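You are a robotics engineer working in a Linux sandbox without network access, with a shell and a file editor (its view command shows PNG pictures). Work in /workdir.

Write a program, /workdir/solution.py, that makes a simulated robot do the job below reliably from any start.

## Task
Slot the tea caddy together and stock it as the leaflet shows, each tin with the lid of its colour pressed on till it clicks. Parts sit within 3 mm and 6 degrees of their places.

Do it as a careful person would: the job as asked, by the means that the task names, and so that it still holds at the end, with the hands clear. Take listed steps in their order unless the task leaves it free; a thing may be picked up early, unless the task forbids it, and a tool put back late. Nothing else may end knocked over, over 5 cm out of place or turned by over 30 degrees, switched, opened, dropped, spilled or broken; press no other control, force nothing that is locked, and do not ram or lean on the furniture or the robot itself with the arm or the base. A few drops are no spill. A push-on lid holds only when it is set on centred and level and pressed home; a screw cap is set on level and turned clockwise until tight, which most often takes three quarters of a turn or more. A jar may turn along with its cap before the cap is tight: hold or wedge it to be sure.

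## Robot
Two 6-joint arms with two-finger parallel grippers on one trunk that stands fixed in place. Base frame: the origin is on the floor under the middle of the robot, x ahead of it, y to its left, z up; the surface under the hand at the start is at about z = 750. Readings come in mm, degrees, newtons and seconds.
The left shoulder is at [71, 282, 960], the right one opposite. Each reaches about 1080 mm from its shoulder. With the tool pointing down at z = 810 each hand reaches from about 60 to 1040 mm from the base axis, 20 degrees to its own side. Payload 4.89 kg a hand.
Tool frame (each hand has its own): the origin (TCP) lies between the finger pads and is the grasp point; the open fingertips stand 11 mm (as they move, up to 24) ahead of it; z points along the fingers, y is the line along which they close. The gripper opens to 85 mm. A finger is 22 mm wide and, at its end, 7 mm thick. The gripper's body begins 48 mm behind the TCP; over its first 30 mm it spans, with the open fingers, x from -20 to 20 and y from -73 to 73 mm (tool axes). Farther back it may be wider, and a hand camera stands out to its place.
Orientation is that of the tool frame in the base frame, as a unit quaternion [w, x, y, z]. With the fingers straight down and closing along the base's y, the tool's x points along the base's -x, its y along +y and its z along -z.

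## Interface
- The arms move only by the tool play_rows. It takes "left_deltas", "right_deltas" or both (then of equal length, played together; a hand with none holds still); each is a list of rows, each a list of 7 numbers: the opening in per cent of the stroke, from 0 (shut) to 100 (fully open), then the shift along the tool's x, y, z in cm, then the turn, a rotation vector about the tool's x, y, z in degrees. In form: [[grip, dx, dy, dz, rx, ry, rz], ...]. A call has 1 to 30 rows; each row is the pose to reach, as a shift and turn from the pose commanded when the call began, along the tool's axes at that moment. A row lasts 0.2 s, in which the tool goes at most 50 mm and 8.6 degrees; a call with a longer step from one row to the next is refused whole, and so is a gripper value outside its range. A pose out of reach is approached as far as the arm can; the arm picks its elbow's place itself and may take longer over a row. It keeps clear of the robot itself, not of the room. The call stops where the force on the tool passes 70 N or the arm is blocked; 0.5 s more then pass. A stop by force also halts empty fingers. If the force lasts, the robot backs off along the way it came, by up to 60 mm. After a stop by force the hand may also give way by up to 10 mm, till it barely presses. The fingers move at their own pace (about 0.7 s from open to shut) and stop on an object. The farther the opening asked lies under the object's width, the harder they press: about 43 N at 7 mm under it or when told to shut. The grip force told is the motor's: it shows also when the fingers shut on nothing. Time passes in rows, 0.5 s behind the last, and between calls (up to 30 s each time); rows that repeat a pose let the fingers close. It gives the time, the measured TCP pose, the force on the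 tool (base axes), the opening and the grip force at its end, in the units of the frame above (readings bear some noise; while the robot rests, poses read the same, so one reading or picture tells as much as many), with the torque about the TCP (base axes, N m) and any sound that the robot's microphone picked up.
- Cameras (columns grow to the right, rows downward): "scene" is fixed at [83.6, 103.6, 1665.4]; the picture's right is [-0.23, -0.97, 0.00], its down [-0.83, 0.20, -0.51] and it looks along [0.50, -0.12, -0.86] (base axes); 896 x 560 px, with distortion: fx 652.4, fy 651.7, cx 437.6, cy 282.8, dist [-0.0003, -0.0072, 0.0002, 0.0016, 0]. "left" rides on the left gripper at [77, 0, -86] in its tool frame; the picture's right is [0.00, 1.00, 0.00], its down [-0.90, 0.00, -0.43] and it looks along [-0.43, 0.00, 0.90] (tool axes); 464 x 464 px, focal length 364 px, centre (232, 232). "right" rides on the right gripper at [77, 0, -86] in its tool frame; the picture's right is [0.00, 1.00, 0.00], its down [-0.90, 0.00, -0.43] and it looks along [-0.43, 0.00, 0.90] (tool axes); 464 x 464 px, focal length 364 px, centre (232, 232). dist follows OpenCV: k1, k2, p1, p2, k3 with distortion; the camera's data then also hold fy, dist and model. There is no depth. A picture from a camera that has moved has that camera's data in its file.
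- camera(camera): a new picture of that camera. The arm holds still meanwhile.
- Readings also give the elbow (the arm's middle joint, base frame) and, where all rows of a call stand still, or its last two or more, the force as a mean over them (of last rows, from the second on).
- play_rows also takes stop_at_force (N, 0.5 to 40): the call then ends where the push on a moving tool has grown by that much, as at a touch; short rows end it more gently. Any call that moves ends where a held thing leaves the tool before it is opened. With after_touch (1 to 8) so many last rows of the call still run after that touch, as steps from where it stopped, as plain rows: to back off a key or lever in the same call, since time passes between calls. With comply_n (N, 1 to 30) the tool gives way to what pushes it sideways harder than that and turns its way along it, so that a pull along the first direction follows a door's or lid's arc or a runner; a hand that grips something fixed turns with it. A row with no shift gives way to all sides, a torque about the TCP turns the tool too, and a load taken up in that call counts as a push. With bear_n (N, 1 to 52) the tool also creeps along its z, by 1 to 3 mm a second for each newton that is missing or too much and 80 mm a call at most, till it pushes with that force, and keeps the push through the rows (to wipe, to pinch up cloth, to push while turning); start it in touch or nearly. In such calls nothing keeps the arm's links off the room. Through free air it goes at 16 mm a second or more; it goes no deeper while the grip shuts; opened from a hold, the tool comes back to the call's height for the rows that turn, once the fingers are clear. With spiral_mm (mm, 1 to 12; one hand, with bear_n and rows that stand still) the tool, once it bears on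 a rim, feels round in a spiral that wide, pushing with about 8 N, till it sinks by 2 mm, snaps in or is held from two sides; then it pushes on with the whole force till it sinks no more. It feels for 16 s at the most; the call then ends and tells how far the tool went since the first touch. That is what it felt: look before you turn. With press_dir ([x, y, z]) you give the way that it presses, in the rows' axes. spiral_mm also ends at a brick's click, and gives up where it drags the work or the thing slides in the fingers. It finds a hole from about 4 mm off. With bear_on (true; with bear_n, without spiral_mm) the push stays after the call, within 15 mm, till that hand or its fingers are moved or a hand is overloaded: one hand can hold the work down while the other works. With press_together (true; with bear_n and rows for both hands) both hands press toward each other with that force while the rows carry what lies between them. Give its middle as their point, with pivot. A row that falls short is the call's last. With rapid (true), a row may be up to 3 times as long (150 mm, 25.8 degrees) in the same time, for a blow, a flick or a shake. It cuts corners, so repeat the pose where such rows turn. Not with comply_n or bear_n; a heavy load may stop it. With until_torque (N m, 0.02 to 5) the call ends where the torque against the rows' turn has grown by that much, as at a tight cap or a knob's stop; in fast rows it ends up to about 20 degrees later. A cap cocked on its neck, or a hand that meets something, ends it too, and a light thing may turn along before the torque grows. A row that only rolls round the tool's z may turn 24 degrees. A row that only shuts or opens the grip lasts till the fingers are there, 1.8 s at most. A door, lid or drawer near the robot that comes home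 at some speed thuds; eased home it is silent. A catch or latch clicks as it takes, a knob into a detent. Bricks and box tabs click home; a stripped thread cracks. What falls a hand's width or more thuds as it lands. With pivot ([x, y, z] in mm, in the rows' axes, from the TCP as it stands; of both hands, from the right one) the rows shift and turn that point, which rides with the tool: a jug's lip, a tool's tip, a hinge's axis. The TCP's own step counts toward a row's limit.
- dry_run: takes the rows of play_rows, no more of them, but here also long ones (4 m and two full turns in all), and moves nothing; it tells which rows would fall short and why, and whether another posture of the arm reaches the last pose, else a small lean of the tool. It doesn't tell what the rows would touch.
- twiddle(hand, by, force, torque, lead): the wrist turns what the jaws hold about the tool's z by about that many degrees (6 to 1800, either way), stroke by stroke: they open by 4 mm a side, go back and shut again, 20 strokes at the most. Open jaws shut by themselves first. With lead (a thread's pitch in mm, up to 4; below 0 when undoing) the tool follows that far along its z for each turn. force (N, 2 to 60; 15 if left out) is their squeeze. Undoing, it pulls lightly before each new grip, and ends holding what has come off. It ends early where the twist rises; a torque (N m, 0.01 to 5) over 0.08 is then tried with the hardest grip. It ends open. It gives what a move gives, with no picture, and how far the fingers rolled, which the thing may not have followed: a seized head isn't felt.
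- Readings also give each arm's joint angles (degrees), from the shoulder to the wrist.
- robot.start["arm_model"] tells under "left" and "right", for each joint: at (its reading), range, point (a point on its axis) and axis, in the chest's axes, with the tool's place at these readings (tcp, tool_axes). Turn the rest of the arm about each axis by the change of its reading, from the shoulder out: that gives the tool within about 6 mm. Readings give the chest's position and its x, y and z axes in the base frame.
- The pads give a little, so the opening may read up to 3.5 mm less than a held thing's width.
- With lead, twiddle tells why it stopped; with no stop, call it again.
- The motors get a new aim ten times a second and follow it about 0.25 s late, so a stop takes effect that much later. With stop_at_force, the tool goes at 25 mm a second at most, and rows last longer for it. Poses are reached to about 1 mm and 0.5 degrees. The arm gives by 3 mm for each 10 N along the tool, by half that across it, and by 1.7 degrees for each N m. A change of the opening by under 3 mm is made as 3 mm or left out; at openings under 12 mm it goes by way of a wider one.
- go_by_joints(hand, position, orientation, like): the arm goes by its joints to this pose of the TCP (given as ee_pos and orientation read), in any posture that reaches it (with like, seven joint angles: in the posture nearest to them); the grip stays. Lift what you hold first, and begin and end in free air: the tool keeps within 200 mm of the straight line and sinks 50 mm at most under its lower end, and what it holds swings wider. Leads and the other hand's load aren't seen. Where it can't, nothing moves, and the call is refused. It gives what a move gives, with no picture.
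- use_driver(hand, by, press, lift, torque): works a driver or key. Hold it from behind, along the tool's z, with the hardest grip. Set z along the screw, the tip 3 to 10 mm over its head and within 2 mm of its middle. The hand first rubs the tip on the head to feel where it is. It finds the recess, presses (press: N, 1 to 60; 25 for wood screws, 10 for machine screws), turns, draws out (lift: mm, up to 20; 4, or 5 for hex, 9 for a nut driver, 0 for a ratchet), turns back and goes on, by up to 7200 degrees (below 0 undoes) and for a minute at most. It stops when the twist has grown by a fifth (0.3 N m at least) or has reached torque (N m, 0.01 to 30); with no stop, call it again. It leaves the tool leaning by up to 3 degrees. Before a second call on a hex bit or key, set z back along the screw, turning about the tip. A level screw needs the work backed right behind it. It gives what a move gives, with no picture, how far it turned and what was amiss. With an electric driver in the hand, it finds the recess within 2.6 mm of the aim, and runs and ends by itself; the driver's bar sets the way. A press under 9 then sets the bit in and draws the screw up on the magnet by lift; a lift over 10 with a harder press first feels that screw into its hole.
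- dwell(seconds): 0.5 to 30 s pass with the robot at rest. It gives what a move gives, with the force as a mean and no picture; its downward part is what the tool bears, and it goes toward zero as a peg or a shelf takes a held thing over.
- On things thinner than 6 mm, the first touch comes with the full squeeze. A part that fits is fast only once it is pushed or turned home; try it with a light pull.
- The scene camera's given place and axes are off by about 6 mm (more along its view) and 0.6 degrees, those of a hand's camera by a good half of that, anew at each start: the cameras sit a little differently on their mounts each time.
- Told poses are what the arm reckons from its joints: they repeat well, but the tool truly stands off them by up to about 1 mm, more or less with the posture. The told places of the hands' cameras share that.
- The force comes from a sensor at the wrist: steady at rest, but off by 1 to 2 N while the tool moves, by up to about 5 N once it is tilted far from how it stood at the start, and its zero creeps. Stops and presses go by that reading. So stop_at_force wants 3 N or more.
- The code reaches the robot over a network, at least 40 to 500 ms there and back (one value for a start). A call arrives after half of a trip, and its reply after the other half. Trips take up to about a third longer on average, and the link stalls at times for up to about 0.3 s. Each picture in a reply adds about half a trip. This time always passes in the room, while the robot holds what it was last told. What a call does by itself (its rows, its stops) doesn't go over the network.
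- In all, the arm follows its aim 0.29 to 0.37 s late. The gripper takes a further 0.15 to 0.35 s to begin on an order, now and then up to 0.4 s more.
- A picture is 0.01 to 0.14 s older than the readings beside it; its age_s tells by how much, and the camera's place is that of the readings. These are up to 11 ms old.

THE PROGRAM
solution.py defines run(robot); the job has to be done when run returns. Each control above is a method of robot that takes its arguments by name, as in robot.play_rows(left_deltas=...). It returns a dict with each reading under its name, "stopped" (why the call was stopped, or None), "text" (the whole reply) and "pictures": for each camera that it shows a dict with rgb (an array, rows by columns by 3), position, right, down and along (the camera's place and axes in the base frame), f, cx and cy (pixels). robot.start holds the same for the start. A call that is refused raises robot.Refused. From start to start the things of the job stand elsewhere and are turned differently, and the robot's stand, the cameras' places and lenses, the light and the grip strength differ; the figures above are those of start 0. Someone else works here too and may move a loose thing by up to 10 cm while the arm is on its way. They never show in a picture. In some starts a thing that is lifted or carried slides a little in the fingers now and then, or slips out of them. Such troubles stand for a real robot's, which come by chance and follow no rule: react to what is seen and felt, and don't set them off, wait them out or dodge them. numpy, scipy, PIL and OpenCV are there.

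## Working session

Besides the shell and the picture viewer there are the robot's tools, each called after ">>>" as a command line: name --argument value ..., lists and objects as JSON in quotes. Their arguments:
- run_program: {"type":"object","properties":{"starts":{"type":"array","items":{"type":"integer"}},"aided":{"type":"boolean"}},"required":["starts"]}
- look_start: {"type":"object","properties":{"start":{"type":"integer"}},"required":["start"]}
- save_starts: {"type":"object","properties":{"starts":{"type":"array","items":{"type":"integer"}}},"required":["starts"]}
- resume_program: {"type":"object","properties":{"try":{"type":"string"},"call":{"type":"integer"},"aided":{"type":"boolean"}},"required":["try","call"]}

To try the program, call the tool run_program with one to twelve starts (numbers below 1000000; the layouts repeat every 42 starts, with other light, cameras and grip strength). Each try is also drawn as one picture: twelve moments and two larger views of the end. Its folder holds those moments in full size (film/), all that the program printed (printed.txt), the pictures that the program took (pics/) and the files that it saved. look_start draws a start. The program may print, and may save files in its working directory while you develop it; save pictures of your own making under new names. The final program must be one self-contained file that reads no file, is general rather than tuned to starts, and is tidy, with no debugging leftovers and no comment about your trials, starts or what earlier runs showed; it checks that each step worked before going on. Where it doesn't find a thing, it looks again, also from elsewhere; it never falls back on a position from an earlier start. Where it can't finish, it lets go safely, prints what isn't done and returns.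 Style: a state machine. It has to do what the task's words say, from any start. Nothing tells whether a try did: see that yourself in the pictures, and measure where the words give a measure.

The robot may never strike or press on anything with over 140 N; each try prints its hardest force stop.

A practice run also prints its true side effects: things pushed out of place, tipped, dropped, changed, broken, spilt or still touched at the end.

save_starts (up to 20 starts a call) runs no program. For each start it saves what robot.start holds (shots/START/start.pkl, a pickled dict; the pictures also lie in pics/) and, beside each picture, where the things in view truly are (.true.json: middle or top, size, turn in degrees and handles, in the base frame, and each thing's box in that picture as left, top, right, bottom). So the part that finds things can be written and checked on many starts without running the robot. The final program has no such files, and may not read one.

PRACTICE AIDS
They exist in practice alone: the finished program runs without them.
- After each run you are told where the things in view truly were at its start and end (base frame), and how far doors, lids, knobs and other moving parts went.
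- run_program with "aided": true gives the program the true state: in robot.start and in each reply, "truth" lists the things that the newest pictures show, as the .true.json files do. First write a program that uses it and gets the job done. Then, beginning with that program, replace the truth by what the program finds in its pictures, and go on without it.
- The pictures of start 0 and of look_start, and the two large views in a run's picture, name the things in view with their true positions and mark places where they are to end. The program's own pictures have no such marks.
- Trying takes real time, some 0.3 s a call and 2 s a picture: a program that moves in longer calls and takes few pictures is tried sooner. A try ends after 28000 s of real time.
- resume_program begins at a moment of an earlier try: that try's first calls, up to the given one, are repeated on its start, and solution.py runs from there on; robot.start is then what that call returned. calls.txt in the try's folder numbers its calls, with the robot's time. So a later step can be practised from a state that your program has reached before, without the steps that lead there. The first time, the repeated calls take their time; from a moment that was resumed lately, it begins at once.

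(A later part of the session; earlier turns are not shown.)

```bash
cd /workdir; cat src/z_job.py
```

```text
# ---------------------------------------------------------------- the job

# Where on the table the hand's camera looks, and along which line of sight: at first, and if something is still missing.
SURVEY = [(400, 70, (0.1, 0, -1)), (610, 80, (0.4, 0, -1)), (570, 300, (0.4, 0.1, -1)), (440, 260, (0, 0, -1)),
          (540, 430, (0.35, 0.45, -1)), (380, 500, (0, 0.7, -1)), (200, 400, (0, 0.1, -1)), (200, 400, (0.5, 0.2, -1))]
SECOND_SURVEY = [(100, 300, (0, 0, -1)), (200, 100, (0, 0, -1)), (360, 60, (0, 0.5, -1)), (520, 50, (0, 0.4, -1)),
                 (650, 50, (0.2, 0.3, -1)), (650, 200, (0.2, -0.4, -1)), (650, 380, (0.2, 0, -1)), (500, 200, (-0.3, 0, -1)),
                 (600, 540, (0.2, 0.2, -1)), (400, 420, (0, 0, -1)), (400, 560, (-0.2, 0.8, -1))]
MOST_STATES, MOST_SETBACKS, MOST_TRIES, MOST_MISSES = 1000, 30, 12, 4
HEIGHT_TOLERANCE, TURN_TOLERANCE = 2.3, 4.5
# How far beside its place a part may be left: after one look, after two, and at the most if it is hard to set right.
PLAIN_LEEWAY, LEAST_LEEWAY, MOST_LEEWAY = 1.1, 1.7, 2.5


class Step:
    """One part of the leaflet: a thing and its place on the base; of a lid, also the tin that it closes."""

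    def __init__(self, thing, base, place, tin=None):
        self.thing, self.base, self.place, self.tin = thing, base, place, tin
        self.done = self.clicked = self.checked = False
        self.tries = self.presses = 0
        self.leeway = LEAST_LEEWAY

    @property
    def goal(self):
        return self.base.T @ self.place

    @property
    def unpressed(self):
        return self.tin is not None and not self.clicked

    @property
    def aim(self):
        """Where the thing is brought: to its goal, but a loose lid to just where its tin stands."""
        return shifted(self.goal, (self.tin.T - self.goal)[:3, 3] * (1, 1, 0)) if self.unpressed else self.goal

    def error(self, T):
        """How far the middle of the thing at T is beside and above its goal, and by what angle it is turned."""
        shape, offset = self.thing.shape, inv(self.goal) @ T
        x, y, z = apply(offset, shape.solids[0].T[:3, 3]) - shape.solids[0].T[:3, 3]
        yaw = 0.0 if shape.solids[0].cylinder else wrap(heading(offset[:3, 0]), 180)
        return np.hypot(x, y), z, np.hypot(angle_between(offset[:3, 2], Z), yaw)

    def sits(self, T, leeway=None):
        beside, above, angle = self.error(T)
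        return beside < (leeway or self.leeway) and abs(above) < HEIGHT_TOLERANCE and angle < TURN_TOLERANCE

    def wants_sliding(self):
        return self.thing.shape not in RACK_WALLS and not self.unpressed and self.sits(self.thing.T, leeway=9)

    def wants_pressing(self):
        beside, above, angle = self.error(self.thing.T)
        proud = self.unpressed or above > HEIGHT_TOLERANCE or angle > TURN_TOLERANCE
        return self.thing.shape in (CLIP, LID) and self.presses < 3 and proud and beside < 3 and -3 < above < 9 and angle < 12


class Job:
    """The state machine: each state is a method that returns the next one."""

    def __init__(self, robot):
        self.cell = Cell(robot)
        self.arm = self.cell.left
        self.views, self.rounds, self.steps = [], [], []
        self.step = self.thing = self.plan = self.target = self.origin = None
        self.final, self.relocated, self.misses, self.setbacks, self.trouble = False, False, 0, 0, None

    def advance(self, state):
        try:
            return state()
        except (Trouble, ValueError, self.cell.robot.Refused) as trouble:
            self.trouble = trouble
            self.setbacks += 8 if isinstance(trouble, Lost) else 1
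            return self.recover if self.setbacks <= MOST_SETBACKS else self.finish

    # Getting to know the table

    def find_caddy(self):
        cell, arm = self.cell, self.cell.left
        below = arm.shoulder * (1, 0.4, 0) + (400, 0, TABLE_Z)
        hint = locate_base(View(cell.robot.camera(camera="scene")["pictures"]["scene"]))
        places = ([] if hint is None else [hint[:3, 3]]) + [below + (0, y, 0) for y in (0, -200, 200, 400)]
        for place in places:
            views = [cell.look(arm, place, 480, toward=-Z)]
            base = locate_base(views[0])
            if base is None:
                continue
            views.append(cell.look(arm, apply(base, (-40, -20, 0)), 480, toward=-Z, unlike=views, spread=15))
            base, _ = refine(GROOVED_BASE, base, views, ON_TABLE, reaches=(6, 3, 2))
            table = locate_table(base, views)
            if table is not None:
                cell.base.T, cell.table.T, self.views = base, table, views
                cell.unexplored = [STOCK_AREA.moved(table), LEAFLET_AREA.moved(table)]
                return self.calibrate
        raise Trouble("the base is not to be seen")

    def calibrate(self):
        self.views += self.cell.calibrate(self.cell.left)
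        self.rounds = [SURVEY, SECOND_SURVEY]
        return self.survey

    def survey(self):
        cell, table = self.cell, self.cell.table.T
        if not self.rounds:
            raise Trouble(self.trouble)
        for u, v, toward in self.rounds.pop(0):
            try:
                self.views.append(cell.look(cell.left, apply(table, (u, v, 20)), 370, toward=table[:3, :3] @ toward))
            except NoWay:
                continue
        return self.find_stock if self.steps else self.map_fixtures

    def map_fixtures(self):
        cell, views = self.cell, self.views
        known = cell.base.solids
        table, _ = refine(TABLE, cell.table.T, views, (5, 5, 0.5, 0, 0, 1), known, (4, 2))
        found = []
        for shape, start, span in ((FULL_RACK, RACK_ON_TABLE, 60), (TRAY, TRAY_ON_TABLE, 40), (LEAFLET, LEAFLET_ON_TABLE, 70)):
            T, support = locate_fixture(shape, table @ start, views, known, span)
            if support < 0.3:
                self.trouble = "the rack, the tray or the leaflet is not to be seen"
                return self.survey
            known += shape.at(T)
            found.append(T)
        height = (found[0][2, 3] + cell.base.T[2, 3]) / 2
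        for thing, T in zip((cell.table, cell.rack, cell.tray, cell.leaflet), [table] + found):
            thing.T = flat((*T[:2, 3], height), heading(T[:3, 0]))
        cell.parts = [Thing(WALL_NAMES[shape], shape, cell.rack.T @ rack_slot(i), "wood") for i, shape in enumerate(RACK_WALLS)]
        cell.balance(cell.left, views)
        return self.list_steps

    def list_steps(self):
        cell = self.cell
        cell.leaflet.T, teas, sundries = read_leaflet(cell.leaflet.T, self.views, cell.hiders([cell.leaflet]))
        if teas is None or sundries is None:
            self.trouble = "the leaflet cannot be read"
            return self.survey
        walls = cell.parts[::-1]
        tins = [Thing(f"{colour} tin", TIN, colour=colour) for colour in teas]
        lids = [Thing(f"{colour} lid", LID, colour=colour) for colour in teas]
        pots = [Thing(f"{colour} pot", POT, colour=colour) for colour in sundries]
        clips = [Thing(f"{colour} name clip", CLIP, colour=colour) for colour in sundries]
        cell.parts += lids + tins + pots + clips

        def row(things, y, z, under=(None,) * 3):
            return [Step(thing, cell.base, flat((x, y, z)), tin) for thing, x, tin in zip(things, (-PITCH, 0, PITCH), under)]

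        self.steps = ([Step(wall, cell.base, place) for wall, (_, place) in zip(walls, WALL_PLACES)]
                      + row(clips, -PITCH, WALL_TOP - CLIP_DEPTH) + row(tins, PITCH / 2, BASE_TOP)
                      + row(lids, PITCH / 2, BASE_TOP + LID_SEAT, tins) + row(pots, -PITCH / 2, BASE_TOP))
        return self.find_stock

    def find_stock(self):
        """Looks in the views for all parts whose place is not known, and takes a closer look at doubtful ones."""
        cell = self.cell
        for thing in [part for part in cell.parts if part.T is None]:
            for looks in range(4):
                thing.T, merit = cell.find(thing, self.views)
                if merit > SURE or merit < 0.25 or looks == 3:
                    break
                self.views.append(cell.inspect(cell.left, thing, self.views[-1:]))
                thing.T = None
            thing.T, thing.seen = thing.T if merit > (SURE if self.rounds else SEEN) else None, True
        if self.rounds and any(part.T is None for part in cell.parts):
            return self.survey
        cell.unexplored = []
        return self.next_step if cell.right.calibrated or self.step else self.calibrate_right

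    def calibrate_right(self):
        """Calibrates the right hand while the base is still bare; where that fails, the left one works alone."""
        cell, arm = self.cell, self.cell.right
        for _ in range(2):
            try:
                cell.balance(arm, [cell.look(arm, apply(cell.tray.T, -50 * X), 370, without=cell.parts)])
                cell.calibrate(arm)
                break
            except Trouble:
                cell.relocate(cell.left, cell.base)
        return self.next_step

    def lose(self, thing):
        """Starts a search for a part that is not where it was thought to be: round that place, then all over the table."""
        cell = self.cell
        self.trouble, self.setbacks = f"the {thing.name} is not to be found", self.setbacks + (1 if thing.T is not None else 8)
        self.views, self.rounds = [], [SURVEY, SECOND_SURVEY]
        if thing.T is not None:
            thing.lost_at = thing.middle
            u, v, _ = apply(inv(cell.table.T), thing.lost_at)
            self.rounds.insert(0, [(u, v, (0, 0, -1)), (u - 40, v + 50, (0.4, -0.2, -1)), (u + 40, v - 50, (0.2, 0.4, -1))])
        thing.T, cell.unexplored = None, [STOCK_AREA.moved(cell.table.T)]
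        return self.survey if self.setbacks <= MOST_SETBACKS else self.finish

    def bear_out(self, thing):
        """Looks closely at a part, twice if need be, and notes its pose. Returns whether it is there."""
        cell, self.views = self.cell, []
        for _ in range(2):
            self.views.append(cell.inspect(cell.left, thing, self.views))
            for carrier in (cell.base, cell.rack):
                if thing in cell.riders(carrier) and cell.has_moved(cell.left, carrier, self.views):
                    self.views = [cell.inspect(cell.left, thing)]
            T, merit = cell.fit(thing, self.views)
            if merit > CLEAR or merit < 0.25:
                break
        there = merit > (SEEN if thing.seen else SURE)
        if there:
            thing.T, thing.seen = T, True
        return there

    # Carrying out a step

    def next_step(self):
        self.step = next((step for step in self.steps if not step.done), None)
        if self.step is None:
            return self.review
        self.thing = self.step.thing
        return self.sight if self.thing.T is not None else self.lose(self.thing)

    def sight(self):
        """Makes sure of the thing and of its neighbours."""
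        cell, thing, step = self.cell, self.thing, self.step
        if not self.bear_out(thing):
            return self.lose(thing)
        if thing is step.thing and not step.checked and (step.sits(thing.T) or step.wants_pressing()):
            self.final = True
            return self.check
        if thing.shape in (CLIP, LID, POT):
            self.orient(thing)
        views, placed = self.views, [step.thing for step in self.steps if step.done]
        near = [part for part in cell.things([thing] + placed)
                if part in cell.parts and np.linalg.norm(part.middle - thing.middle) < 180]
        for part in cell.amiss(near, views):
            if not self.bear_out(part):
                return self.lose(part)
        self.views = views
        return self.choose

    def orient(self, thing):
        """Makes the pose of a clip, a lid or a pot tell which of its ends is the open one."""
        cell = self.cell
        if abs(thing.T[2, 2]) < 0.8:
            self.views.append(cell.inspect(cell.left, thing, self.views))
            thing.T, _ = cell.fit(thing, self.views)
        thing.T = right_way_up(thing.shape, thing.T, self.views, cell.hiders([thing]))

    def choose(self):
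        """Plans the next move: to the goal, else with a wall that is alike, else to a handier place, else of a neighbour."""
        cell, thing, step = self.cell, self.thing, self.step
        planner, wanted = Planner(cell, thing), thing is step.thing
        step.tries += 1
        if step.tries > MOST_TRIES:
            return self.finish
        self.plan = planner.plan(KINDS[thing.shape].grasps, [step.aim]) if wanted else None
        self.final = self.plan is not None
        if wanted and not self.final and self.swap_walls():
            return self.next_step
        self.plan = self.plan or planner.stopover(step.aim if wanted else None)
        if self.plan:
            self.arm, thing.T = self.plan.arm, thing.T @ self.plan.turn
            self.head_for(self.plan.target)
            return self.pick
        return self.shove if thing.shape in RACK_WALLS and 0.3 < abs(thing.T[2, 2]) < 0.95 else self.make_room

    def make_room(self):
        """Turns to a neighbour that keeps the hand from the thing: a loose part, or a pot that stands in the caddy already."""
        cell, thing = self.cell, self.thing
        fixed = [step.thing for step in self.steps if step.done and step.thing.shape is not POT]
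        others = [part for part in cell.things([thing] + fixed) if part in cell.parts]
        others.sort(key=lambda part: part.solids[0].distance(thing.middle))
        for count in range(1, 4):
            for chosen in itertools.combinations(others[:5], count):
                if Planner(cell, thing, chosen).stopover():
                    self.thing = next((other for other in chosen if Planner(cell, other).stopover()), chosen[0])
                    for step in self.steps:
                        step.done &= step.thing is not self.thing
                    return self.sight
        raise Trouble(f"the {thing.name} cannot be got at")

    def swap_walls(self):
        """Lets a wall of the same kind that is easy to get at do for the step's own. Returns whether there is one."""
        step, wall = self.step, self.step.thing
        if wall.shape not in RACK_WALLS or nearest(apply(step.aim, wall.shape.skin), wall.solids).min() < 20:
            return False
        for later in self.steps:
            alike = later.thing.shape is wall.shape and later.thing is not wall and later.thing.T is not None
            if alike and not later.done and Planner(self.cell, later.thing).plan(KINDS[wall.shape].grasps, [step.aim]):
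                step.thing, later.thing = later.thing, wall
                return True
        return False

    def shove(self):
        """Frees an end of a leaning wall by pushing along either it or the wall in the rack that it leans on."""
        cell, skin = self.cell, apply(self.thing.T, self.thing.shape.skin)
        props = [wall for wall in cell.riders(cell.rack)
                 if wall.shape in RACK_WALLS and wall.T[2, 2] > 0.95 and nearest(skin, wall.solids).min() < 4]
        for wall in [self.thing] + props:
            push = Planner(cell, wall).shove()
            if push:
                self.arm, start, way = push
                self.reach(shifted(start, APPROACH * Z), 0)
                if not self.arm.feel(start, shifted(start, (RUN_UP + SHOVE) * way), force=10, step=4.5):
                    wall.T = shifted(wall.T, SHOVE * way)
                self.arm.move(shifted(self.arm.aim, APPROACH * Z - 5 * way), step=20)
                return self.sight
        return self.make_room

    def head_for(self, target):
        self.target = inv(self.step.aim) @ target if self.final else target

    @property
    def destination(self):
        return self.step.aim @ self.target if self.final else self.target

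    def reach(self, goal, grip=None):
        try:
            self.cell.go(self.arm, goal, grip)
        except NoWay:
            self.arm.bar(goal)
            raise

    def pick(self):
        cell, arm, thing, grasp = self.cell, self.arm, self.thing, self.plan.grasp
        twist, thing.seen = grasp.twist, False
        self.reach(thing.T @ twist @ grasp.tool @ pose(-APPROACH * Z), self.plan.opening)
        view = arm.picture()
        T, merit = cell.fit_level(thing, thing.T, [view])
        if merit < SEEN or np.linalg.norm(apply(T, thing.shape.solids[0].T[:3, 3]) - thing.middle) > 5:
            raise Trouble(f"the {thing.name} is no longer where it was")
        thing.T, _ = cell.fit(thing, self.views + [view])
        if arm is cell.right:
            thing.T, _ = cell.fit_level(thing, thing.T, [view])
        tool = thing.T @ twist @ grasp.tool
        if arm.feel(tool @ pose(-50 * Z), tool, force=8, step=4.5) and apart(arm.tool, tool)[0] > 3.5:
            raise Trouble(f"a finger met something beside the {thing.name}")
        arm.set_grip(0)
        if not arm.holds(grasp.width, grasp.slack):
            arm.set_grip(min(max(self.plan.opening, arm.opening + RELEASE_PLAY), STROKE))
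            raise Trouble(f"the fingers missed the {thing.name}")
        thing.T = thing.T @ twist
        thing.in_hand, thing.width, arm.load = inv(arm.aim) @ thing.T, grasp.width, thing
        self.origin, self.misses, self.relocated, self.step.checked = thing.T, 0, False, False
        if self.final and self.step.wants_sliding():
            return self.slide
        arm.move(shifted(arm.aim, headroom(thing, thing.T) * Z), step=20)
        return self.carry

    def slide(self):
        """Shifts a part that is down in the caddy already to the middle of its place."""
        self.arm.feel(shifted(self.arm.aim, (self.destination - self.thing.T)[:3, 3] * (1, 1, 0)), force=10, step=1.5)
        return self.release

    def carry(self):
        """Brings the thing over its destination and looks at both from there."""
        cell, arm, thing, step = self.cell, self.arm, self.thing, self.step
        self.reach(shifted(self.destination, headroom(thing, self.destination) * Z) @ inv(thing.in_hand))
        view, before = arm.picture(), thing.in_hand
        in_hand = cell.fit_held(thing, view)
        thing.in_hand = before if in_hand is None else in_hand
        if self.final and not cell.follow(cell.base, [view]) and not self.relocated:
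            self.relocated = True
            cell.relocate(arm, cell.base)
            return self.replan
        if self.final and step.unpressed:
            T, merit = cell.fit_level(step.tin, step.tin.T, [view])
            if merit > SURE:
                step.tin.T = between(step.tin.T, T, 0.6)
        gap, angle = apart(before, thing.in_hand)
        return self.replan if gap > 5 or angle > 4 else self.insert

    def replan(self):
        """Checks that the destination can still be reached with the thing as it is held now."""
        arm, thing = self.arm, self.thing
        cost, target = Planner(self.cell, thing).place(arm, thing.in_hand, thing.width, [self.destination], arm.aim)
        if self.final and (cost == np.inf or self.misses > 2):
            return self.put_back
        if cost < np.inf:
            self.head_for(target)
        return self.carry

    def put_back(self):
        """Gives up the destination for now and chooses a place where the thing can be let go."""
        arm, thing = self.arm, self.thing
        planner = Planner(self.cell, thing)
        cost, target = planner.place(arm, thing.in_hand, thing.width, [self.origin], arm.aim)
        if cost == np.inf or apart(self.origin, self.destination)[0] < 1:
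            places = [T for T in planner.resting_places() if apart(T, self.destination)[0] > 20]
            cost, target = planner.place(arm, thing.in_hand, thing.width, places or [self.origin], arm.aim)
        self.final, self.target = False, target if cost < np.inf else self.origin
        return self.carry

    def insert(self):
        """Lowers the thing until it touches, works it in if it has caught on an edge, and pushes it home."""
        arm, thing, kind = self.arm, self.thing, KINDS[self.thing.shape]
        seat = self.destination @ inv(thing.in_hand)
        fitted = thing.shape in RACK_WALLS or self.final and kind.push > 0
        engaged = kind.engaged if self.final else 10.5 if fitted else 14
        arm.heard.clear()

        def caught():
            """Lowers on, slowly at the last. Returns whether the thing has stopped short of its seat."""
            if not (arm.aim[2, 3] > seat[2, 3] + 7 and arm.feel(lifted(arm.aim, seat[2, 3] + 6), force=7, step=4.5)):
                arm.feel(lifted(arm.aim, seat[2, 3] - 9), force=6, step=1.5)
            return arm.tool[2, 3] - seat[2, 3] > engaged and not arm.heard_click()

        if not (self.final and thing.shape is SHORT_WALL and self.tip_in()):
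            arm.move(shifted(seat, (kind.entry + 25) * Z), step=20)
        for gropes in itertools.count():
            if not caught():
                break
            if gropes == 2 * fitted:
                self.misses, self.relocated = self.misses + 1, False
                if self.misses > MOST_MISSES and not self.final:
                    break
                arm.move(lifted(arm.aim, max(seat[2, 3] + headroom(thing, self.destination), arm.aim[2, 3] + 20)), step=20)
                return self.carry if self.misses % 2 else self.put_back
            arm.grope(3.5)
        if self.final and kind.push:
            arm.feel(shifted(arm.aim, -(3 + 0.4 * kind.push) * Z), force=kind.push, step=1.5)
        return self.release

    def tip_in(self):
        """Sets one end of a wall into its groove and slides it up to the groove's end, so that the other end fits too."""
        arm, wall = self.arm, self.thing

        def by_end(end):
            return lambda along, up, angle: self.destination @ nudged(end, (along, 0, up, 0, angle, 0)) @ inv(end) @ inv(wall.in_hand)

        ways = [by_end(flat((0, 0, 0), yaw) @ pose(wall.shape.solids[0].half[0] * X)) for yaw in TWO_WAYS]
        tipped = max(ways, key=lambda way: arm.arm_clearance(way(0, 4, 3), self.cell.room())[0])
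        arm.move(tipped(-2.5, 30, 3), step=20)
        if arm.feel(tipped(-2.5, 4.5, 3), force=8, step=3):
            return False
        arm.feel(tipped(1.3, 4.5, 3), force=8, step=1.5)
        return not arm.feel(tipped(1.3, 4, 1.5), tipped(1.3, 3, 0), force=8, step=1.5)

    def release(self):
        arm, thing = self.arm, self.thing
        if self.final and self.step.tin is not None:
            self.step.clicked |= arm.heard_click()
        thing.T = shifted(self.destination, ((arm.tool @ thing.in_hand) - self.destination)[:3, 3] * (1, 1, 0))
        thing.in_hand, arm.load = None, None
        arm.set_grip(jaws(thing.width, RELEASE_PLAY))
        if thing.shape in RACK_WALLS and thing.T[2, 2] < -0.3:
            arm.move(arm.aim @ pose(-30 * Z), step=5)
            thing.T = lain(thing.shape, thing.T)
        arm.move(shifted(arm.aim, headroom(thing, thing.T) * Z), step=20)
        return self.check

    def check(self):
        """Looks at what has been set down; a step is done only when its part is seen to sit in its place."""
        cell, thing, step = self.cell, self.thing, self.step
        if not self.final:
            return self.next_step if thing is step.thing or self.bear_out(thing) else self.lose(thing)
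        views, step.checked = [], True
        for _ in range(2):
            views.append(cell.inspect(self.arm, thing, views))
            if cell.has_moved(self.arm, cell.base, views):
                views = [cell.inspect(self.arm, thing)]
            T, merit = self.measure(step, views)
            if merit > SURE and step.sits(T) and np.hypot(*step.error(T)[:2]) < PLAIN_LEEWAY:
                break
        if merit < SEEN:
            return self.lose(thing)
        thing.T, thing.seen = step.goal if thing.shape in RACK_WALLS and step.sits(T) else T, True
        if step.clicked:
            step.tin.T = shifted(step.tin.T, (T - step.tin.T)[:3, 3] * (1, 1, 0))
        if step.wants_pressing():
            return self.press
        step.done = step.sits(T) and not step.unpressed
        if step.done:
            cell.left.barred, cell.right.barred = [], []
        else:
            self.trouble, step.leeway = f"the {thing.name} does not sit in its place", min(step.leeway + 0.3, MOST_LEEWAY)
        return self.next_step

    def measure(self, step, views):
        """The pose of a part in the caddy and its merit: right down in its seat, unless another pose fits clearly better."""
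        home = self.cell.fit_level(step.thing, step.aim, views, KINDS[step.thing.shape].play)
        free = self.cell.fit(step.thing, views)
        return free if free[1] > home[1] + 0.1 else home

    def press(self):
        """Presses a part home with the shut fingertips. A lid that stays silent under a second press has clicked before."""
        cell, arm, thing, step = self.cell, self.arm, self.thing, self.step
        step.presses += 1
        planner, top = Planner(cell, thing), 2 * thing.shape.solids[0].half[2]
        level = pose(thing.T[:3, 3], step.goal[:3, :3])
        for grasp in from_above(0, (top,), LEANS):
            cost, T = planner.place(arm, inv(grasp.tool), 0, [level], arm.aim)
            if cost < np.inf:
                tool = T @ grasp.tool
                self.reach(shifted(tool, 40 * Z), 0)
                arm.heard.clear()
                arm.move(shifted(tool, 10 * Z), step=20)
                arm.feel(shifted(tool, -25 * Z), force=30 + 3 * step.presses, step=1.5)
                step.clicked |= step.tin is not None and (arm.heard_click() or step.presses > 1)
                arm.move(shifted(tool, 50 * Z), step=20)
                break
        return self.check

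    # Setbacks and the end

    def recover(self):
        """After a setback: sees what the hand still holds, backs off, and takes the step up again."""
        cell, arm, thing = self.cell, self.arm, self.arm.load
        arm.play([arm.aim] * 3)
        if thing is not None and arm.opening > 2:
            thing.width = arm.opening
            arm.feel(shifted(arm.aim, max(TABLE_Z + 110 - (arm.aim @ thing.in_hand)[2, 3], 5) * Z), force=25, step=4.5)
            self.misses += 1
            return self.replan if self.misses < 3 else self.put_back
        if thing is not None:
            thing.T, thing.in_hand, arm.load = arm.tool @ thing.in_hand, None, None
        if arm.aim[2, 3] < TABLE_Z + 140:
            arm.feel(arm.aim @ pose(-50 * Z), force=25, step=4.5)
        if thing is None:
            return self.find_caddy if not self.steps else self.find_stock if cell.unexplored else self.next_step
        below = [T for T in (self.destination, self.origin) if np.linalg.norm((T - thing.T)[:2, 3]) < 15]
        if not below:
            return self.lose(thing)
        thing.T = below[0]
        return self.sight

    def review(self):
        """Looks the stocked caddy over once more; a part that seems amiss is checked again."""
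        cell, views = self.cell, []
        for x, y, toward in ((0, -45, (0, 0.45, -1)), (0, 20, (0.2, 0, -1))):
            views.append(cell.look(cell.left, apply(cell.base.T, (x, y, 70)), 270, toward=cell.base.T[:3, :3] @ toward,
                                   without=cell.parts))
        if cell.has_moved(cell.left, cell.base, views):
            raise Trouble("the base has been moved")
        for step in self.steps:
            if step.thing.shape in (CLIP, LID, POT) and step.tries < MOST_TRIES:
                (T, merit), step.leeway = self.measure(step, views), MOST_LEEWAY
                if merit < SEEN or not step.sits(T):
                    step.done, step.tries = False, step.tries + 4
                    self.step, self.thing, self.arm, self.final = step, step.thing, cell.left, True
                    return self.check
        return self.finish

    def finish(self):
        """Lets go of what is still held, takes the hands clear and says what is not done."""
        cell = self.cell
        for arm in cell.arms:
            try:
                if arm.load is not None:
                    arm.load.T, arm.load.in_hand, arm.load = None, None, None
                    arm.feel(lifted(arm.aim, TABLE_Z), force=6, step=4.5)
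                    arm.set_grip(arm.opening + 2 * JAW_PLAY)
                    arm.move(shifted(arm.aim, 120 * Z), step=20)
                if cell.table.T is not None and not arm.parked:
                    cell.park(arm)
            except (Trouble, cell.robot.Refused) as trouble:
                print(f"The {arm.hand} hand could not be taken clear: {trouble}.")
        undone = [step.thing.name for step in self.steps if not step.done]
        if undone or not self.steps:
            print(f"Not done: {', '.join(undone) or 'the whole job'} ({self.trouble}).")
        else:
            print("The caddy is put together and stocked.")


def run(robot):
    job = Job(robot)
    state = job.find_caddy
    for _ in range(MOST_STATES):
        if state == job.finish:
            break
        state = job.advance(state)
    job.finish()
```

```bash
cd /workdir; cat src/h_cell.py; cat src/g_stock.py
```

```text
# ---------------------------------------------------------------- the robot among its things

SLIDING = (5, 5, 8)


def upright(T):
    return T[2, 2] > 0.8


class Thing:
    """A part or a fixture: what it is, where it was last seen and, while it is held, how it sits in the hand."""

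    def __init__(self, name, shape, T=None, colour=None):
        self.name, self.shape, self.T, self.colour = name, shape, T, colour
        self.in_hand, self.width, self.lost_at, self.seen = None, None, None, True

    @property
    def solids(self):
        return [] if self.T is None else self.shape.at(self.T)

    @property
    def middle(self):
        return self.solids[0].T[:3, 3]

    def lies_under(self, point):
        return self.solids[0].distance(point * (1, 1, 0) + self.middle[2] * Z) < 0.1


class Cell:
    """Both arms and all that is known of the room round them."""

    def __init__(self, robot):
        self.robot, self.readings = robot, dict(robot.start)
        self.arms = [Arm(robot, hand, self.readings) for hand in HANDS]
        self.left, self.right = self.arms
        self.table = Thing("table", TABLE)
        self.base = Thing("base", BASE)
        self.tray = Thing("tray", TRAY)
        self.rack = Thing("rack", RACK)
        self.leaflet = Thing("leaflet", LEAFLET)
        self.parts = []
        self.unexplored = [box((260, -1500, 0), (1800, 1500, TABLE_Z + 220))]

    def things(self, without=()):
        everything = [self.table, self.base, self.tray, self.rack, self.leaflet] + self.parts
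        return [t for t in everything if t.T is not None and t.in_hand is None and t not in without]

    def hiders(self, without=()):
        return [solid for thing in self.things((self.table, *without)) for solid in thing.solids]

    def other(self, arm):
        return self.right if arm is self.left else self.left

    def room(self, without=()):
        """All that stands still and must not be touched."""
        wall = [] if self.table.T is None else [ROOM_WALL.moved(self.table.T)]
        return ROBOT_BODY + wall + self.unexplored + [solid for thing in self.things(without) for solid in thing.solids]

    def go(self, arm, goal, grip=None):
        """Takes a free way to goal, parking the other arm first, and elsewhere if it is still in the way."""
        other, room = self.other(arm), self.room()

        def way_past(T):
            return arm.route(goal, room + other.solids(T)) if arm.keeps_off(goal, other.solids(T), -ARM_MARGIN / 2) else None

        if self.table.T is not None and not other.parked:
            self.park(other)
        way = way_past(other.aim)
        if way is None and self.table.T is not None and arm.route(goal, room):
            self.park(other, lambda T: arm.keeps_off(goal, other.solids(T), 20) and way_past(T))
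            way = way_past(other.aim)
        if way is None:
            raise NoWay(f"the {arm.hand} arm finds no free way")
        arm.parked = False
        arm.move(*way, grip=grip)

    def park(self, arm, suits=lambda T: True):
        """Draws an arm back to its own side."""
        room = self.room()
        for goal in arm.perches():
            way = arm.keeps_off(goal, room, 15) and suits(goal) and arm.route(goal, room + self.other(arm).solids())
            if way:
                arm.move(*way)
                break
        arm.parked = True

    def vantages(self, arm, target, distance, without=(), leans=(-25, -10, 5, 20, 35), unlike=(), spread=30.0,
                 toward=None, size=15.0):
        """Tool poses, the handiest first, from which the hand's camera has the target in clear sight.

        The line of sight differs by about spread from those of the views in unlike and is near the direction toward."""
        mount = nudged(CAMERA_MOUNT, arm.mount)
        poses, costs = [], []
        for yaw, lean, scale, aside in itertools.product(range(0, 360, 15), leans, (1.0, 1.25), (0, 14)):
            axes = hand_down(yaw, lean)
            sight = axes @ turn(Y * aside) @ mount[:3, 2]
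            T = pose(target - sight * distance * scale - axes @ mount[:3, 3], axes)
            gap, angle = apart(arm.aim, T)
            cost = gap / 200 + angle / 45 + 8 * (scale - 1) + aside / 20 + abs(lean) / 60
            cost += sum(max(0, spread - angle_between(sight, target - view.eye)) / 3 for view in unlike)
            costs.append(cost + (0 if toward is None else angle_between(sight, toward) / 3))
            poses.append(T)
        poses, costs = np.array(poses), np.array(costs)
        other, hiders = self.other(arm), self.hiders(without)
        room = self.room() + (other.solids() if other.parked else [] if self.table.T is None else other.solids(next(other.perches())))
        spare = arm.arm_clearance(poses, room)
        marks = target + size * np.array([X, -X, Y, -Y, 0 * Z])
        for i in np.flatnonzero(spare > 0):
            eye = apply(poses[i], mount[:3, 3])
            costs[i] += 12 * np.any([solid.hides(eye, marks) for solid in hiders] + [marks[:, 0] > np.inf], 0).mean()
        for i in costs.argsort():
            if spare[i] > 0 and arm.keeps_off(poses[i], room):
                yield poses[i]

    def look(self, arm, target, distance, **options):
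        """A view of the target from this hand's camera."""
        for T in itertools.islice(self.vantages(arm, np.asarray(target, float), distance, **options), 12):
            try:
                self.go(arm, T)
                in_the_way = distance > 350 and arm.load is None and arm.opening < 50
                if in_the_way and arm.hand_clearance(T, hand_points(STROKE), self.room())[0] > 15:
                    arm.set_grip(STROKE)
                return arm.picture()
            except NoWay:
                continue
        raise NoWay(f"the {arm.hand} hand finds no place to look from")

    def calibrate(self, arm):
        """Fits the camera's mount, and the base's pose with it, to views of the base from several sides."""
        views = []
        for bearing, slant, x, y in ((0, 0, 90, 0), (0, 0, -90, 0), (-90, 30, 60, 0), (0, 30, 0, 60), (90, 30, -60, 0),
                                     (180, 30, 0, -60)):
            toward = self.base.T[:3, :3] @ turn(Z * bearing) @ turn(-Y * slant) @ -Z
            views.append(self.look(arm, apply(self.base.T, (x, y, BASE_TOP)), 300, without=[self.base], toward=toward,
                                   leans=(-25, 5)))
        first = arm is self.left
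        slack, hiders, fits = (8, 8, 3, 0.1, 0.1, 3) if first else (2, 2, 1.5, 0.1, 0.1, 0.2), self.hiders([self.base]), []
        for depth in (0, -6, 6):
            arm.mount = np.r_[0, 0, depth, 0, 0, 0.0]
            T, outline_support = refine(BASE, self.base.T, views, slack, hiders, (12, 8, 5, 3, 2, 1.5), arm)
            _, support = refine(GROOVED_BASE, T, views, np.zeros(6), hiders, (1.5,))
            fits.append((T, (support + outline_support) / 2, arm.mount))
        T, support, arm.mount = max(fits, key=merit_of)
        gap, angle = apart(T, self.base.T)
        if support < 0.55 or not first and (gap > 5 or angle > 0.8):
            arm.mount = np.zeros(6)
            raise Trouble(f"the {arm.hand} camera does not bear out the base")
        if first:
            self.base.T = T
        else:
            shift = self.base.T[:3, 3] - T[:3, 3]
            arm.shift, arm.aim = arm.shift + shift, shifted(arm.aim, shift)
        arm.calibrated = True
        return views

    def balance(self, arm, views):
        """Notes what tint the tray's grey has for this hand's camera."""
        x, y = np.meshgrid(np.arange(-122, 123, 5.0), np.arange(-112, 138, 5.0))
        points, hiders = apply(self.tray.T, np.stack([x, y, TRAY_TOP + 0 * x], -1).reshape(-1, 3)), self.hiders([self.tray])
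        tints = np.vstack([lookup(view.tint, view.project(points[view.sees(points, hiders)])) for view in views])
        if len(tints) < 100:
            raise Trouble(f"the {arm.hand} camera does not show the tray")
        spread = np.abs(tints - np.median(tints, 0)).max(1)
        arm.grey = np.median(tints[spread <= np.percentile(spread, 70)], 0)

    def platforms(self):
        return [thing.solids[0] for thing in (self.tray, self.base, self.rack)]

    def woodwork(self):
        return [solid for thing in self.things() if thing is self.base or thing.shape in RACK_WALLS for solid in thing.solids]

    def riders(self, carrier):
        """The parts that stand on or in the base or the rack."""
        return [part for part in self.things() if part in self.parts and carrier.lies_under(part.middle)]

    def walled(self, carrier):
        """The shape of the base or the rack together with the walls that stand in it, and all that may hide them."""
        walls = [part for part in self.riders(carrier) if part.shape in RACK_WALLS and part.seen and upright(part.T)]
        parts = [(carrier.shape, np.eye(4))] + [(wall.shape, inv(carrier.T) @ wall.T) for wall in walls]
        return joined(parts, 4), self.hiders([carrier] + walls)

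    def shift(self, carrier, T):
        """Notes a new pose of the base or the rack; what stands on it goes along."""
        for part in self.riders(carrier):
            part.T = T @ inv(carrier.T) @ part.T
        carrier.T = T

    def follow(self, carrier, views):
        """Notes just where the views show the base or the rack. Returns False if they show that it is not there."""
        shape, hiders = self.walled(carrier)
        if sum(len(shape.edges(carrier.T, view, hiders)[0]) for view in views) < 40:
            return True
        slack = (1, 1, 0, 0, 0, 0.4)
        T, support = refine(shape, carrier.T, views, slack, hiders, (4, 2.5, 1.5))
        pushed = sweep(shape, carrier.T, views, hiders, x=(7.5, 1.25), y=(7.5, 1.25), rz=(4, 1))
        pushed, better = refine(shape, pushed, views, slack, hiders, (2.5, 1.5))
        if better > max(support + 0.08, SURE):
            T, support = pushed, better
        if support > SURE:
            self.shift(carrier, T)
        return support > 0.55

    def relocate(self, arm, carrier):
        """Finds the base or the rack again after it has been moved."""
        shape, hiders = self.walled(carrier)
        if carrier is self.base and len(shape.solids) == 1:
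            shape = GROOVED_BASE
        known, views = self.unexplored, []
        self.unexplored = known + [drum(260, 0, 130).moved(carrier.T)]
        try:
            for _ in range(3):
                views.append(self.look(arm, carrier.middle, 440, without=[carrier], unlike=views, spread=20, toward=-Z))
        finally:
            self.unexplored = known
        coarse = sweep(shape, carrier.T, views[:2], hiders, x=(114, 6), y=(114, 6), rz=(30, 2.5))
        fine = sweep(shape, coarse, views, hiders, x=(6, 1.5), y=(6, 1.5), rz=(2.4, 0.6))
        T, support = max((refine(shape, start, views, (5, 5, 0, 0, 0, 2), hiders, (4, 3, 2, 1.5))
                          for start in (carrier.T, coarse, fine)), key=merit_of)
        if support < SEEN:
            raise Lost(f"the {carrier.name} is not to be found")
        self.shift(carrier, T)

    def has_moved(self, arm, carrier, views):
        """Keeps up with the base or the rack. Returns whether it had to be found in a new place."""
        before = carrier.T
        if self.follow(carrier, views):
            return False
        self.relocate(arm, carrier)
        return max(apart(before, carrier.T)) > 2

    def fit_from(self, thing, T, views, play=None):
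        return fit_loose(thing.shape, thing.colour, T, views, self.hiders([thing]), play, expected=thing.T is not None)

    def fit(self, thing, views):
        """The pose of a thing near where it is thought to be, and how well the views bear it out."""
        found = self.fit_from(thing, thing.T, views)
        if found[1] < CLEAR:
            T = sweep(thing.shape, thing.T, views, self.hiders([thing]), x=(6, 1.5), y=(6, 1.5), z=(4.5, 1.5))
            found = max(found, self.fit_from(thing, T, views), key=merit_of)
        return self.grounded(thing, *found, views)

    def fit_level(self, thing, T, views, play=SLIDING):
        """Like fit, for a thing that has the height and the tilt of T and so much play round it."""
        found = self.fit_from(thing, T, views, play)
        if found[1] < CLEAR:
            T = sweep(thing.shape, T, views, self.hiders([thing]), flat(T[:3, 3], heading(T[:3, 0])),
                      x=(1.5 * play[0], 1.5), y=(1.5 * play[1], 1.5))
            found = max(found, self.fit_from(thing, T, views, play), key=merit_of)
        return found

    def grounded(self, thing, T, merit, views):
        """The pose and merit of a loose thing, made to rest flat on the table or the tray if the views allow that."""
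        up = T[:3, np.abs(T[2, :3]).argmax()]
        up = unit(Z - T[2, 2] * T[:3, 2]) if thing.shape.solids[0].cylinder and abs(T[2, 2]) < 0.5 else up * np.sign(up[2])
        level = pose(T[:3, 3], turn(unit(np.cross(up, Z)) * angle_between(up, Z)) @ T[:3, :3])
        rest = resting(thing.shape, level, self.platforms())[0]
        slotted = thing.shape in RACK_WALLS and upright(T)
        if slotted or apart(rest, level)[1] > 0.1 or abs(rest[2, 3] - level[2, 3]) > 5 or up[2] < 0.98:
            return T, merit
        found = self.fit_from(thing, rest, views, SLIDING)
        return found if found[1] > merit - 0.08 else (T, merit)

    def fit_held(self, thing, view):
        """How the thing sits in the fingers now, as it may have slid in them, mostly downward; None if that is not seen."""
        view.held, start, pads = [], view.tool @ thing.in_hand, view.tool @ pose(12 * Z)
        slack = (1.5, 1, 1.5, 1, 1.5, 0.3)
        T, support = refine(thing.shape, start, [view], slack, reaches=(5, 3, 2), about=pads)
        if support < 0.8:
            slid = sweep(thing.shape, start, [view], about=pads, x=(14, 1), z=(14, 1), ry=(20, 2))
            slid, better = refine(thing.shape, slid, [view], slack, reaches=(4, 3, 2), about=pads)
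            x, y, z = apply(slid @ inv(start), pads[:3, 3]) - pads[:3, 3]
            astray = np.linalg.norm((x, y, max(z, 0)))
            if better > support + 0.12 + 0.07 * max(astray - 3, 0):
                T, support = slid, better
        view.held = thing.shape.at(T)
        slide = inv(pads) @ T @ inv(start) @ pads
        step = np.r_[slide[:3, 3], turn_of(slide)] * (1, 0, 1, 0, 1, 0)
        return inv(view.tool) @ stepped(start, step, pads) if support > SEEN else None

    def find(self, thing, views):
        """The likeliest pose of a part whose place is not known, and its merit."""
        wall, hiders = thing.shape in RACK_WALLS, self.hiders([self.tray])
        found = self.find_slotted(thing, views) if wall else self.find_standing(thing, views)
        if found[1] < CLEAR and thing.lost_at is not None and thing.shape is not CLIP:
            found = max(found, find_fallen(thing.shape, thing.colour, thing.lost_at, views, self.table.T, self.platforms(),
                                           hiders, self.woodwork() * wall), key=merit_of)
        if found[0] is None:
            return found
        return self.grounded(thing, *found, nearest_views(views, found[0][:3, 3] + 20 * Z, 5, hiders))

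    def find_standing(self, thing, views):
        def search(*searched):
            return find_loose(thing.shape, thing.colour, views, self.table.T, self.platforms(), self.tray.solids[1:],
                              self.hiders(searched))

        found = search(self.tray)
        if found[1] < SEEN and thing.lost_at is not None:
            T, merit = search(self.tray, self.base, self.rack)
            found = (T, merit) if merit > SURE else found
        return found

    def find_slotted(self, wall, views):
        slots = [self.rack.T @ rack_slot(i) for i in range(len(RACK_WALLS))]
        slots += [self.base.T @ place for shape, place in WALL_PLACES if shape is wall.shape]
        found = [(None, 0.0)]
        for slot in slots:
            if nearest(slot[:3, 3] + 20 * Z, self.woodwork()) > 8:
                T = sweep(wall.shape, slot, views, self.hiders(), x=(40, 2), rx=(8, 2))
                found.append(fit_apart(wall.shape, wall.colour, T, views, self.hiders(), self.woodwork()))
        return max(found, key=merit_of)

    def amiss(self, parts, views):
        """Those of the parts whose places the views show without them."""
        def missing(part):
            hiders, skin = self.hiders([part]), apply(part.T, part.shape.skin)
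            showing = [view for view in views if view.sees(skin, hiders).mean() > 0.6]
            return showing and colour_share(part.shape, part.T, part.colour, showing, hiders, True) < 0.2

        return [part for part in parts if missing(part)]

    def inspect(self, arm, thing, unlike=()):
        """A close and slanted view of a thing: of a flat one from the side of a face, of a lying one from an end."""
        solid = thing.solids[0]
        across = solid.T[:3, 1] if upright(solid.T) else solid.T[:3, 2]
        eye = unlike[-1].eye if unlike else arm.shoulder
        across = across * np.sign(across @ (thing.middle - eye)) * (-1 if unlike else 1)
        if not solid.cylinder and upright(solid.T):
            toward = 0.5 * across - Z
        else:
            toward = 0.9 * across - Z if abs(solid.T[2, 2]) < 0.8 else None
        for scale in (1.0, 1.5):
            try:
                return self.look(arm, thing.middle + 0.5 * solid.half[2] * Z, scale * (190 + solid.half.max()), without=[thing],
                                 toward=toward, unlike=unlike, size=0.6 * min(solid.half[0], 25))
            except NoWay:
                continue
        raise NoWay(f"the {thing.name} cannot be looked at")


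# ---------------------------------------------------------------- finding loose things

CLEAR, SURE, SEEN = 0.82, 0.68, 0.45
SLOT_CONTRAST, BUSYNESS = 0.12, 4.5


def merit_of(found):
    return found[1]


def flipped(shape, T):
    """The pose at T with the other end up."""
    return T @ pose(2 * shape.solids[0].T[:3, 3], turn(X * 180))


def resting(shape, poses, platforms):
    """Level poses brought down on the table or the nearest platform, or tipped where they lie across its edge."""
    poses = np.array(poses).reshape(-1, 4, 4)
    platform = min(platforms, key=lambda solid: solid.distance(poses[:, :3, 3].mean(0)))
    floor, rise = platform.T[2, 3] - platform.half[2], 2 * platform.half[2]
    corners = shape.solids[0].corners() @ poses[:, :3, :3].transpose(0, 2, 1)
    poses[:, 2, 3] = floor - corners[..., 2].min(1)
    middle = (poses[:, :3, 3] + corners.mean(1)) * (1, 1, 0) + floor * Z
    local = platform.local(middle)
    beyond = (local - np.clip(local, -platform.half, platform.half)) * (1, 1, 0) @ platform.T[:3, :3].T
    outside, away = np.linalg.norm(beyond, axis=1), unit(beyond)
    extent = ((corners - corners.mean(1, keepdims=True)) * away[:, None]).sum(2).max(1)
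    tilt = np.where((outside > 0) & (outside < extent), np.degrees(np.arctan2(rise, outside + extent)), 0)
    tipping, heel = turn(np.cross(Z, away) * tilt[:, None]), middle + away * extent[:, None]
    poses[:, :3, 3] = heel + (tipping @ (poses[:, :3, 3] - heel)[..., None])[..., 0] + rise * (outside == 0)[:, None] * Z
    poses[:, :3, :3] = tipping @ poses[:, :3, :3]
    return poses


def colour_share(shape, T, colour, views, hiders=(), expected=False):
    """How much of the thing's visible body shows that colour; where little of it shows, an expected one gets the benefit."""
    skin, shares = shape.solids[0].skin(min(4.0, shape.solids[0].half.min() / 2)), []
    skin = skin[skin[:, 2] < 62] if shape is TIN else skin
    for view in views:
        eye = apply(inv(T), view.eye)
        seen = ~np.any([solid.hides(eye, skin, -0.3) for solid in shape.solids], 0)
        points = apply(T, skin[seen & (shape.solids[0].distance(skin + unit(eye - skin)) > 0.15)])
        uv = view.project(points[view.sees(points, hiders)])
        shares.extend(lookup(view.likeness(colour), uv))
    return float(np.sum(shares) + expected * max(20 - len(shares), 0)) / max(len(shares), 20)


def colour_peaks(colour, size, height, views, table, known, count):
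    """Places on the table where the views agree on a patch of that colour at that height, among no known things."""
    step, frame, sums = 3.0, table @ pose((0, 0, height)), 0
    for view in views:
        free = view.clear * ~view.cover(known, 2)
        image = view.likeness(colour) * (view.cover(TABLE.at(table)) if colour == "white" else 1)
        sums = sums + plan_view(view, np.dstack([image * free, free]), frame, (TABLE_WIDTH, 800), step)
    votes = ndimage.gaussian_filter(sums[..., 0] / (sums[..., 1] + 0.7), size / 4 / step)
    rows, columns = np.nonzero((votes == ndimage.maximum_filter(votes, 9)) & (votes > 0.03))
    return [apply(table, (columns[i] * step, rows[i] * step, 0)) for i in np.argsort(-votes[rows, columns])[:count]]


def stances(shape, place, platforms, stance):
    """Poses in which a thing may rest, turned by stance, with its middle near this place."""
    oblong = not shape.solids[0].cylinder or stance[2, 2] < 0.5
    span, step = (12, 2) if shape is CLIP else (27, 3)
    level = pose_grid(pose(place), x=(span, step), y=(span, step), **({"rz": (90, 7.5)} if oblong else {}))
    return resting(shape, level @ pose(axes=stance) @ pose(-shape.solids[0].T[:3, 3]), platforms)


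def best_of(shape, poses, views, hiders, tolerance):
    """Of many poses near each other, the one whose edges fit best."""
    groups = np.round(poses[:, :3, 0] / 0.5) @ (1, 10, 100)
    scores = np.zeros(len(poses))
    for group in np.unique(groups):
        scores[groups == group] = edge_scores(shape, poses[groups == group], views, hiders, tolerance, 60)
    return poses[scores.argmax()]


def nearest_views(views, place, count, hiders=()):
    """The views that show a place best: near, and with nothing in the way."""
    marks = place + np.vstack([18 * np.eye(3), -18 * np.eye(3)[:2]])
    merits = [view.sees(marks, hiders).mean() ** 2 / np.linalg.norm(view.eye - place) for view in views]
    return [views[i] for i in np.argsort(merits)[::-1][:count] if merits[i] > 0]


def fit_loose(shape, colour, T, views, hiders, play=None, expected=False):
    """The pose fitted from near T, and a merit from 0 to 1 for how well edges and colour bear it out.

    With play, the thing keeps its height and tilt; it may shift so far along its x and y and turn so far.
    A thing that is expected there needs to show less of its colour than one that is searched for."""
    slack = (6, 6, 2, 5, 5, 0) if shape.solids[0].cylinder else (5, 5, 3, 8, 8, 8) if shape is CLIP else (3, 2, 2, 2, 1, 1)
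    about = T
    if play is not None:
        yaw = play[2] if abs(T[2, 2]) < 0.8 else min(play[2], slack[5])
        slack, about = (*play[:2], 0.05, 0.05, 0.05, yaw), flat(T[:3, 3], heading(T[:3, 0]))
    T, support = refine(shape, T, views, slack, hiders, (3, 2.5, 2, 1.5), about=about)
    return T, support * min(1.0, colour_share(shape, T, colour, views, hiders, expected) / (0.25 if expected else 0.55))


def fit_apart(shape, colour, T, views, known, alike):
    """Like fit_loose, but with no merit if the fit settles on one of the solids that look alike."""
    T, merit = fit_loose(shape, colour, T, views, known)
    return T, merit * (nearest(apply(T, shape.solids[0].T[:3, 3]), alike) > 1.5)


def slot_contrast(shape, T, views, hiders):
    """How clearly the views show a slot along the underside of a clip at T; None if they do not show that face."""
    length, thickness, _ = shape.solids[0].half
    x, y = np.meshgrid(np.linspace(-0.75, 0.75, 12) * length, np.linspace(-0.65, 0.65, 13) * thickness)
    points = apply(T, np.stack([x, y, 0 * x], -1))
    contrasts = []
    for view in views:
        seen = view.sees(points.reshape(-1, 3), hiders).reshape(x.shape).all(0)
        if seen.sum() > 4 and angle_between(-T[:3, 2], view.eye - points[6, 6]) < 62:
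            profile = np.median(lookup(view.smooth, view.project(points[:, seen])).sum(2), 1)
            bends = profile - np.linspace(profile[0], profile[-1], len(profile))
            contrasts.append(np.ptp(bends) / (profile.max() + 30))
    return max(contrasts, default=None)


def busyness(shape, T, views, hiders):
    """How much detail the views show where a pot at T has its sticks, or a lid its inner rim; None if that is hidden."""
    radii, heights, outward, most = MARKS[shape]
    marks = apply(T, [turn(Z * angle) @ (r, 0, z) for angle in range(0, 360, 10) for r in radii for z in heights])
    found = []
    for view in views:
        if angle_between(T[:3, :3] @ outward, view.eye - marks.mean(0)) < most:
            xx, _, yy = lookup(view.gradients(1.1), view.project(marks[view.sees(marks, hiders)])).T
            found += list(np.sqrt(xx + yy))
    return np.median(found) if len(found) > 20 else None


def right_way_up(shape, T, views, hiders):
    """T, or T with the other end up if the views show the open end of a clip, a lid or a pot there."""
    measure, usual = (slot_contrast, SLOT_CONTRAST) if shape is CLIP else (busyness, BUSYNESS)
    ends = [(end, measure(shape, end, views, hiders)) for end in (T, flipped(shape, T))]
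    return max(((end, usual if sign is None else sign) for end, sign in ends), key=merit_of)[0]


def fit_near(shape, colour, place, views, platforms, fins, known):
    """The likeliest pose of a loose thing whose middle is near this place, and its merit."""
    starts = [stances(shape, place, platforms, stance) for stance in [np.eye(3)] + [turn(X * 90)] * (shape is CLIP)]
    if shape is CLIP:
        starts += [pose_grid(fin.T @ pose((0, 0, FIN_TOP / 2 - CLIP_DEPTH)), x=(8, 2), z=(2, 2))
                   for fin in fins if fin.distance(place) < 20]
    return max((fit_loose(shape, colour, best_of(shape, poses, views, known, 2.5), views, known) for poses in starts), key=merit_of)


def find_loose(shape, colour, views, table, platforms, fins, known):
    """The likeliest pose of a loose thing among the known solids, and its merit."""
    size, height = 2 * shape.solids[0].half[0], min(2 * shape.solids[0].half[2], 20)
    height = POT_HEIGHT + 5 if shape is POT and colour == "white" else height
    best = None, 0.0
    for place in colour_peaks(colour, size, height, views, table, known, 8):
        near = nearest_views(views, place + height * Z, 5, known)
        found = fit_near(shape, colour, place, near, platforms, fins, known) if near else best
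        if near and 0.3 < found[1] < 0.8:
            middle = apply(found[0], shape.solids[0].T[:3, 3])
            found = max(found, fit_near(shape, colour, middle, near, platforms, fins, known), key=merit_of)
        if found[1] > best[1] and TABLE.solids[0].distance(apply(inv(table), found[0][:3, 3]) * (1, 1, 0)) < 2:
            best = found
        if best[1] > 0.7:
            break
    return best


def tumbled(shape, colour, place, views, platforms, known, alike):
    """The likeliest few poses of a thing that may lie or lean any way near this place, also on other things."""
    body, found = shape.solids[0], []
    spacing, steps, grid = ((16, (360, 30, 15, 15, 15), pose_grid(np.eye(4), x=(32, 4), y=(32, 4))) if body.cylinder else
                            (45, (10,) * 5, pose_grid(np.eye(4), x=(56, 8), y=(64, 4))))
    inside = Solid(body.T, 0.85 * body.half, body.cylinder).skin(spacing)
    colours = [np.dstack([view.likeness(colour), 1 + 0 * view.clear]) * (view.clear * ~view.cover(alike, 2))[..., None]
               for view in views]
    lifts = (0, 22, 44, 66) if nearest(place + 30 * Z, known) < 40 else (0,)
    for tilt, step in zip((0, 25, 47, 69, 90), steps):
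        for yaw in range(0, 360, step):
            low = resting(shape, flat(place, yaw) @ grid @ pose(axes=turn(X * tilt)) @ inv(body.T), platforms)
            for lift in lifts:
                poses = pose(lift * Z) @ low
                points = inside @ poses[:, :3, :3].transpose(0, 2, 1) + poses[:, None, :3, 3]
                votes, counts = sum(lookup(image, view.project(points)).sum(1) for image, view in zip(colours, views)).T
                shares = votes / (counts + len(inside) / 2)
                likely = np.argsort(-shares)[:40]
                if shares.max() > 0.2:
                    scores = edge_scores(shape, poses[likely], views, known, 4.0, 60) * shares[likely]
                    found.append((poses[likely[scores.argmax()]], scores.max()))
    return [T for T, _ in sorted(found, key=merit_of)[-10:]]


def find_fallen(shape, colour, last_seen, views, table, platforms, known, alike):
    """The likeliest pose of a round thing or a wall that may have fallen over, and its merit.

    Those of the known solids that are alike in colour are left out of the pictures."""
    body = shape.solids[0]

    def fitted(T):
        if not body.cylinder:
            T = sweep(shape, T, near, known, T @ body.T, y=(12, 3), z=(8, 4), ry=(6, 2), rz=(15, 3))
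            T = sweep(shape, T, near, known, T @ body.T, x=(16, 2), y=(4, 2), z=(4, 2), rx=(12, 4))
        T, _ = refine(shape, T, near, (6, 6, 6, 10, 10, 0 if body.cylinder else 5), known, (7, 5, 4), about=T @ body.T)
        return fit_apart(shape, colour, T, near, known, alike)

    best = None, 0.0
    peaks = colour_peaks(colour, 50, 30, views, table, known if body.cylinder else alike, 3)
    for place in peaks + [lifted(pose(last_seen), table[2, 3])[:3, 3]]:
        near = nearest_views(views, place + 60 * Z, 5, known)
        starts = tumbled(shape, colour, place, near, platforms, known, alike) if near and best[1] < SURE else []
        if starts:
            found = max(map(fitted, starts), key=merit_of)
            best = max(best, found, fitted(flipped(shape, found[0])), key=merit_of)
    return best
```

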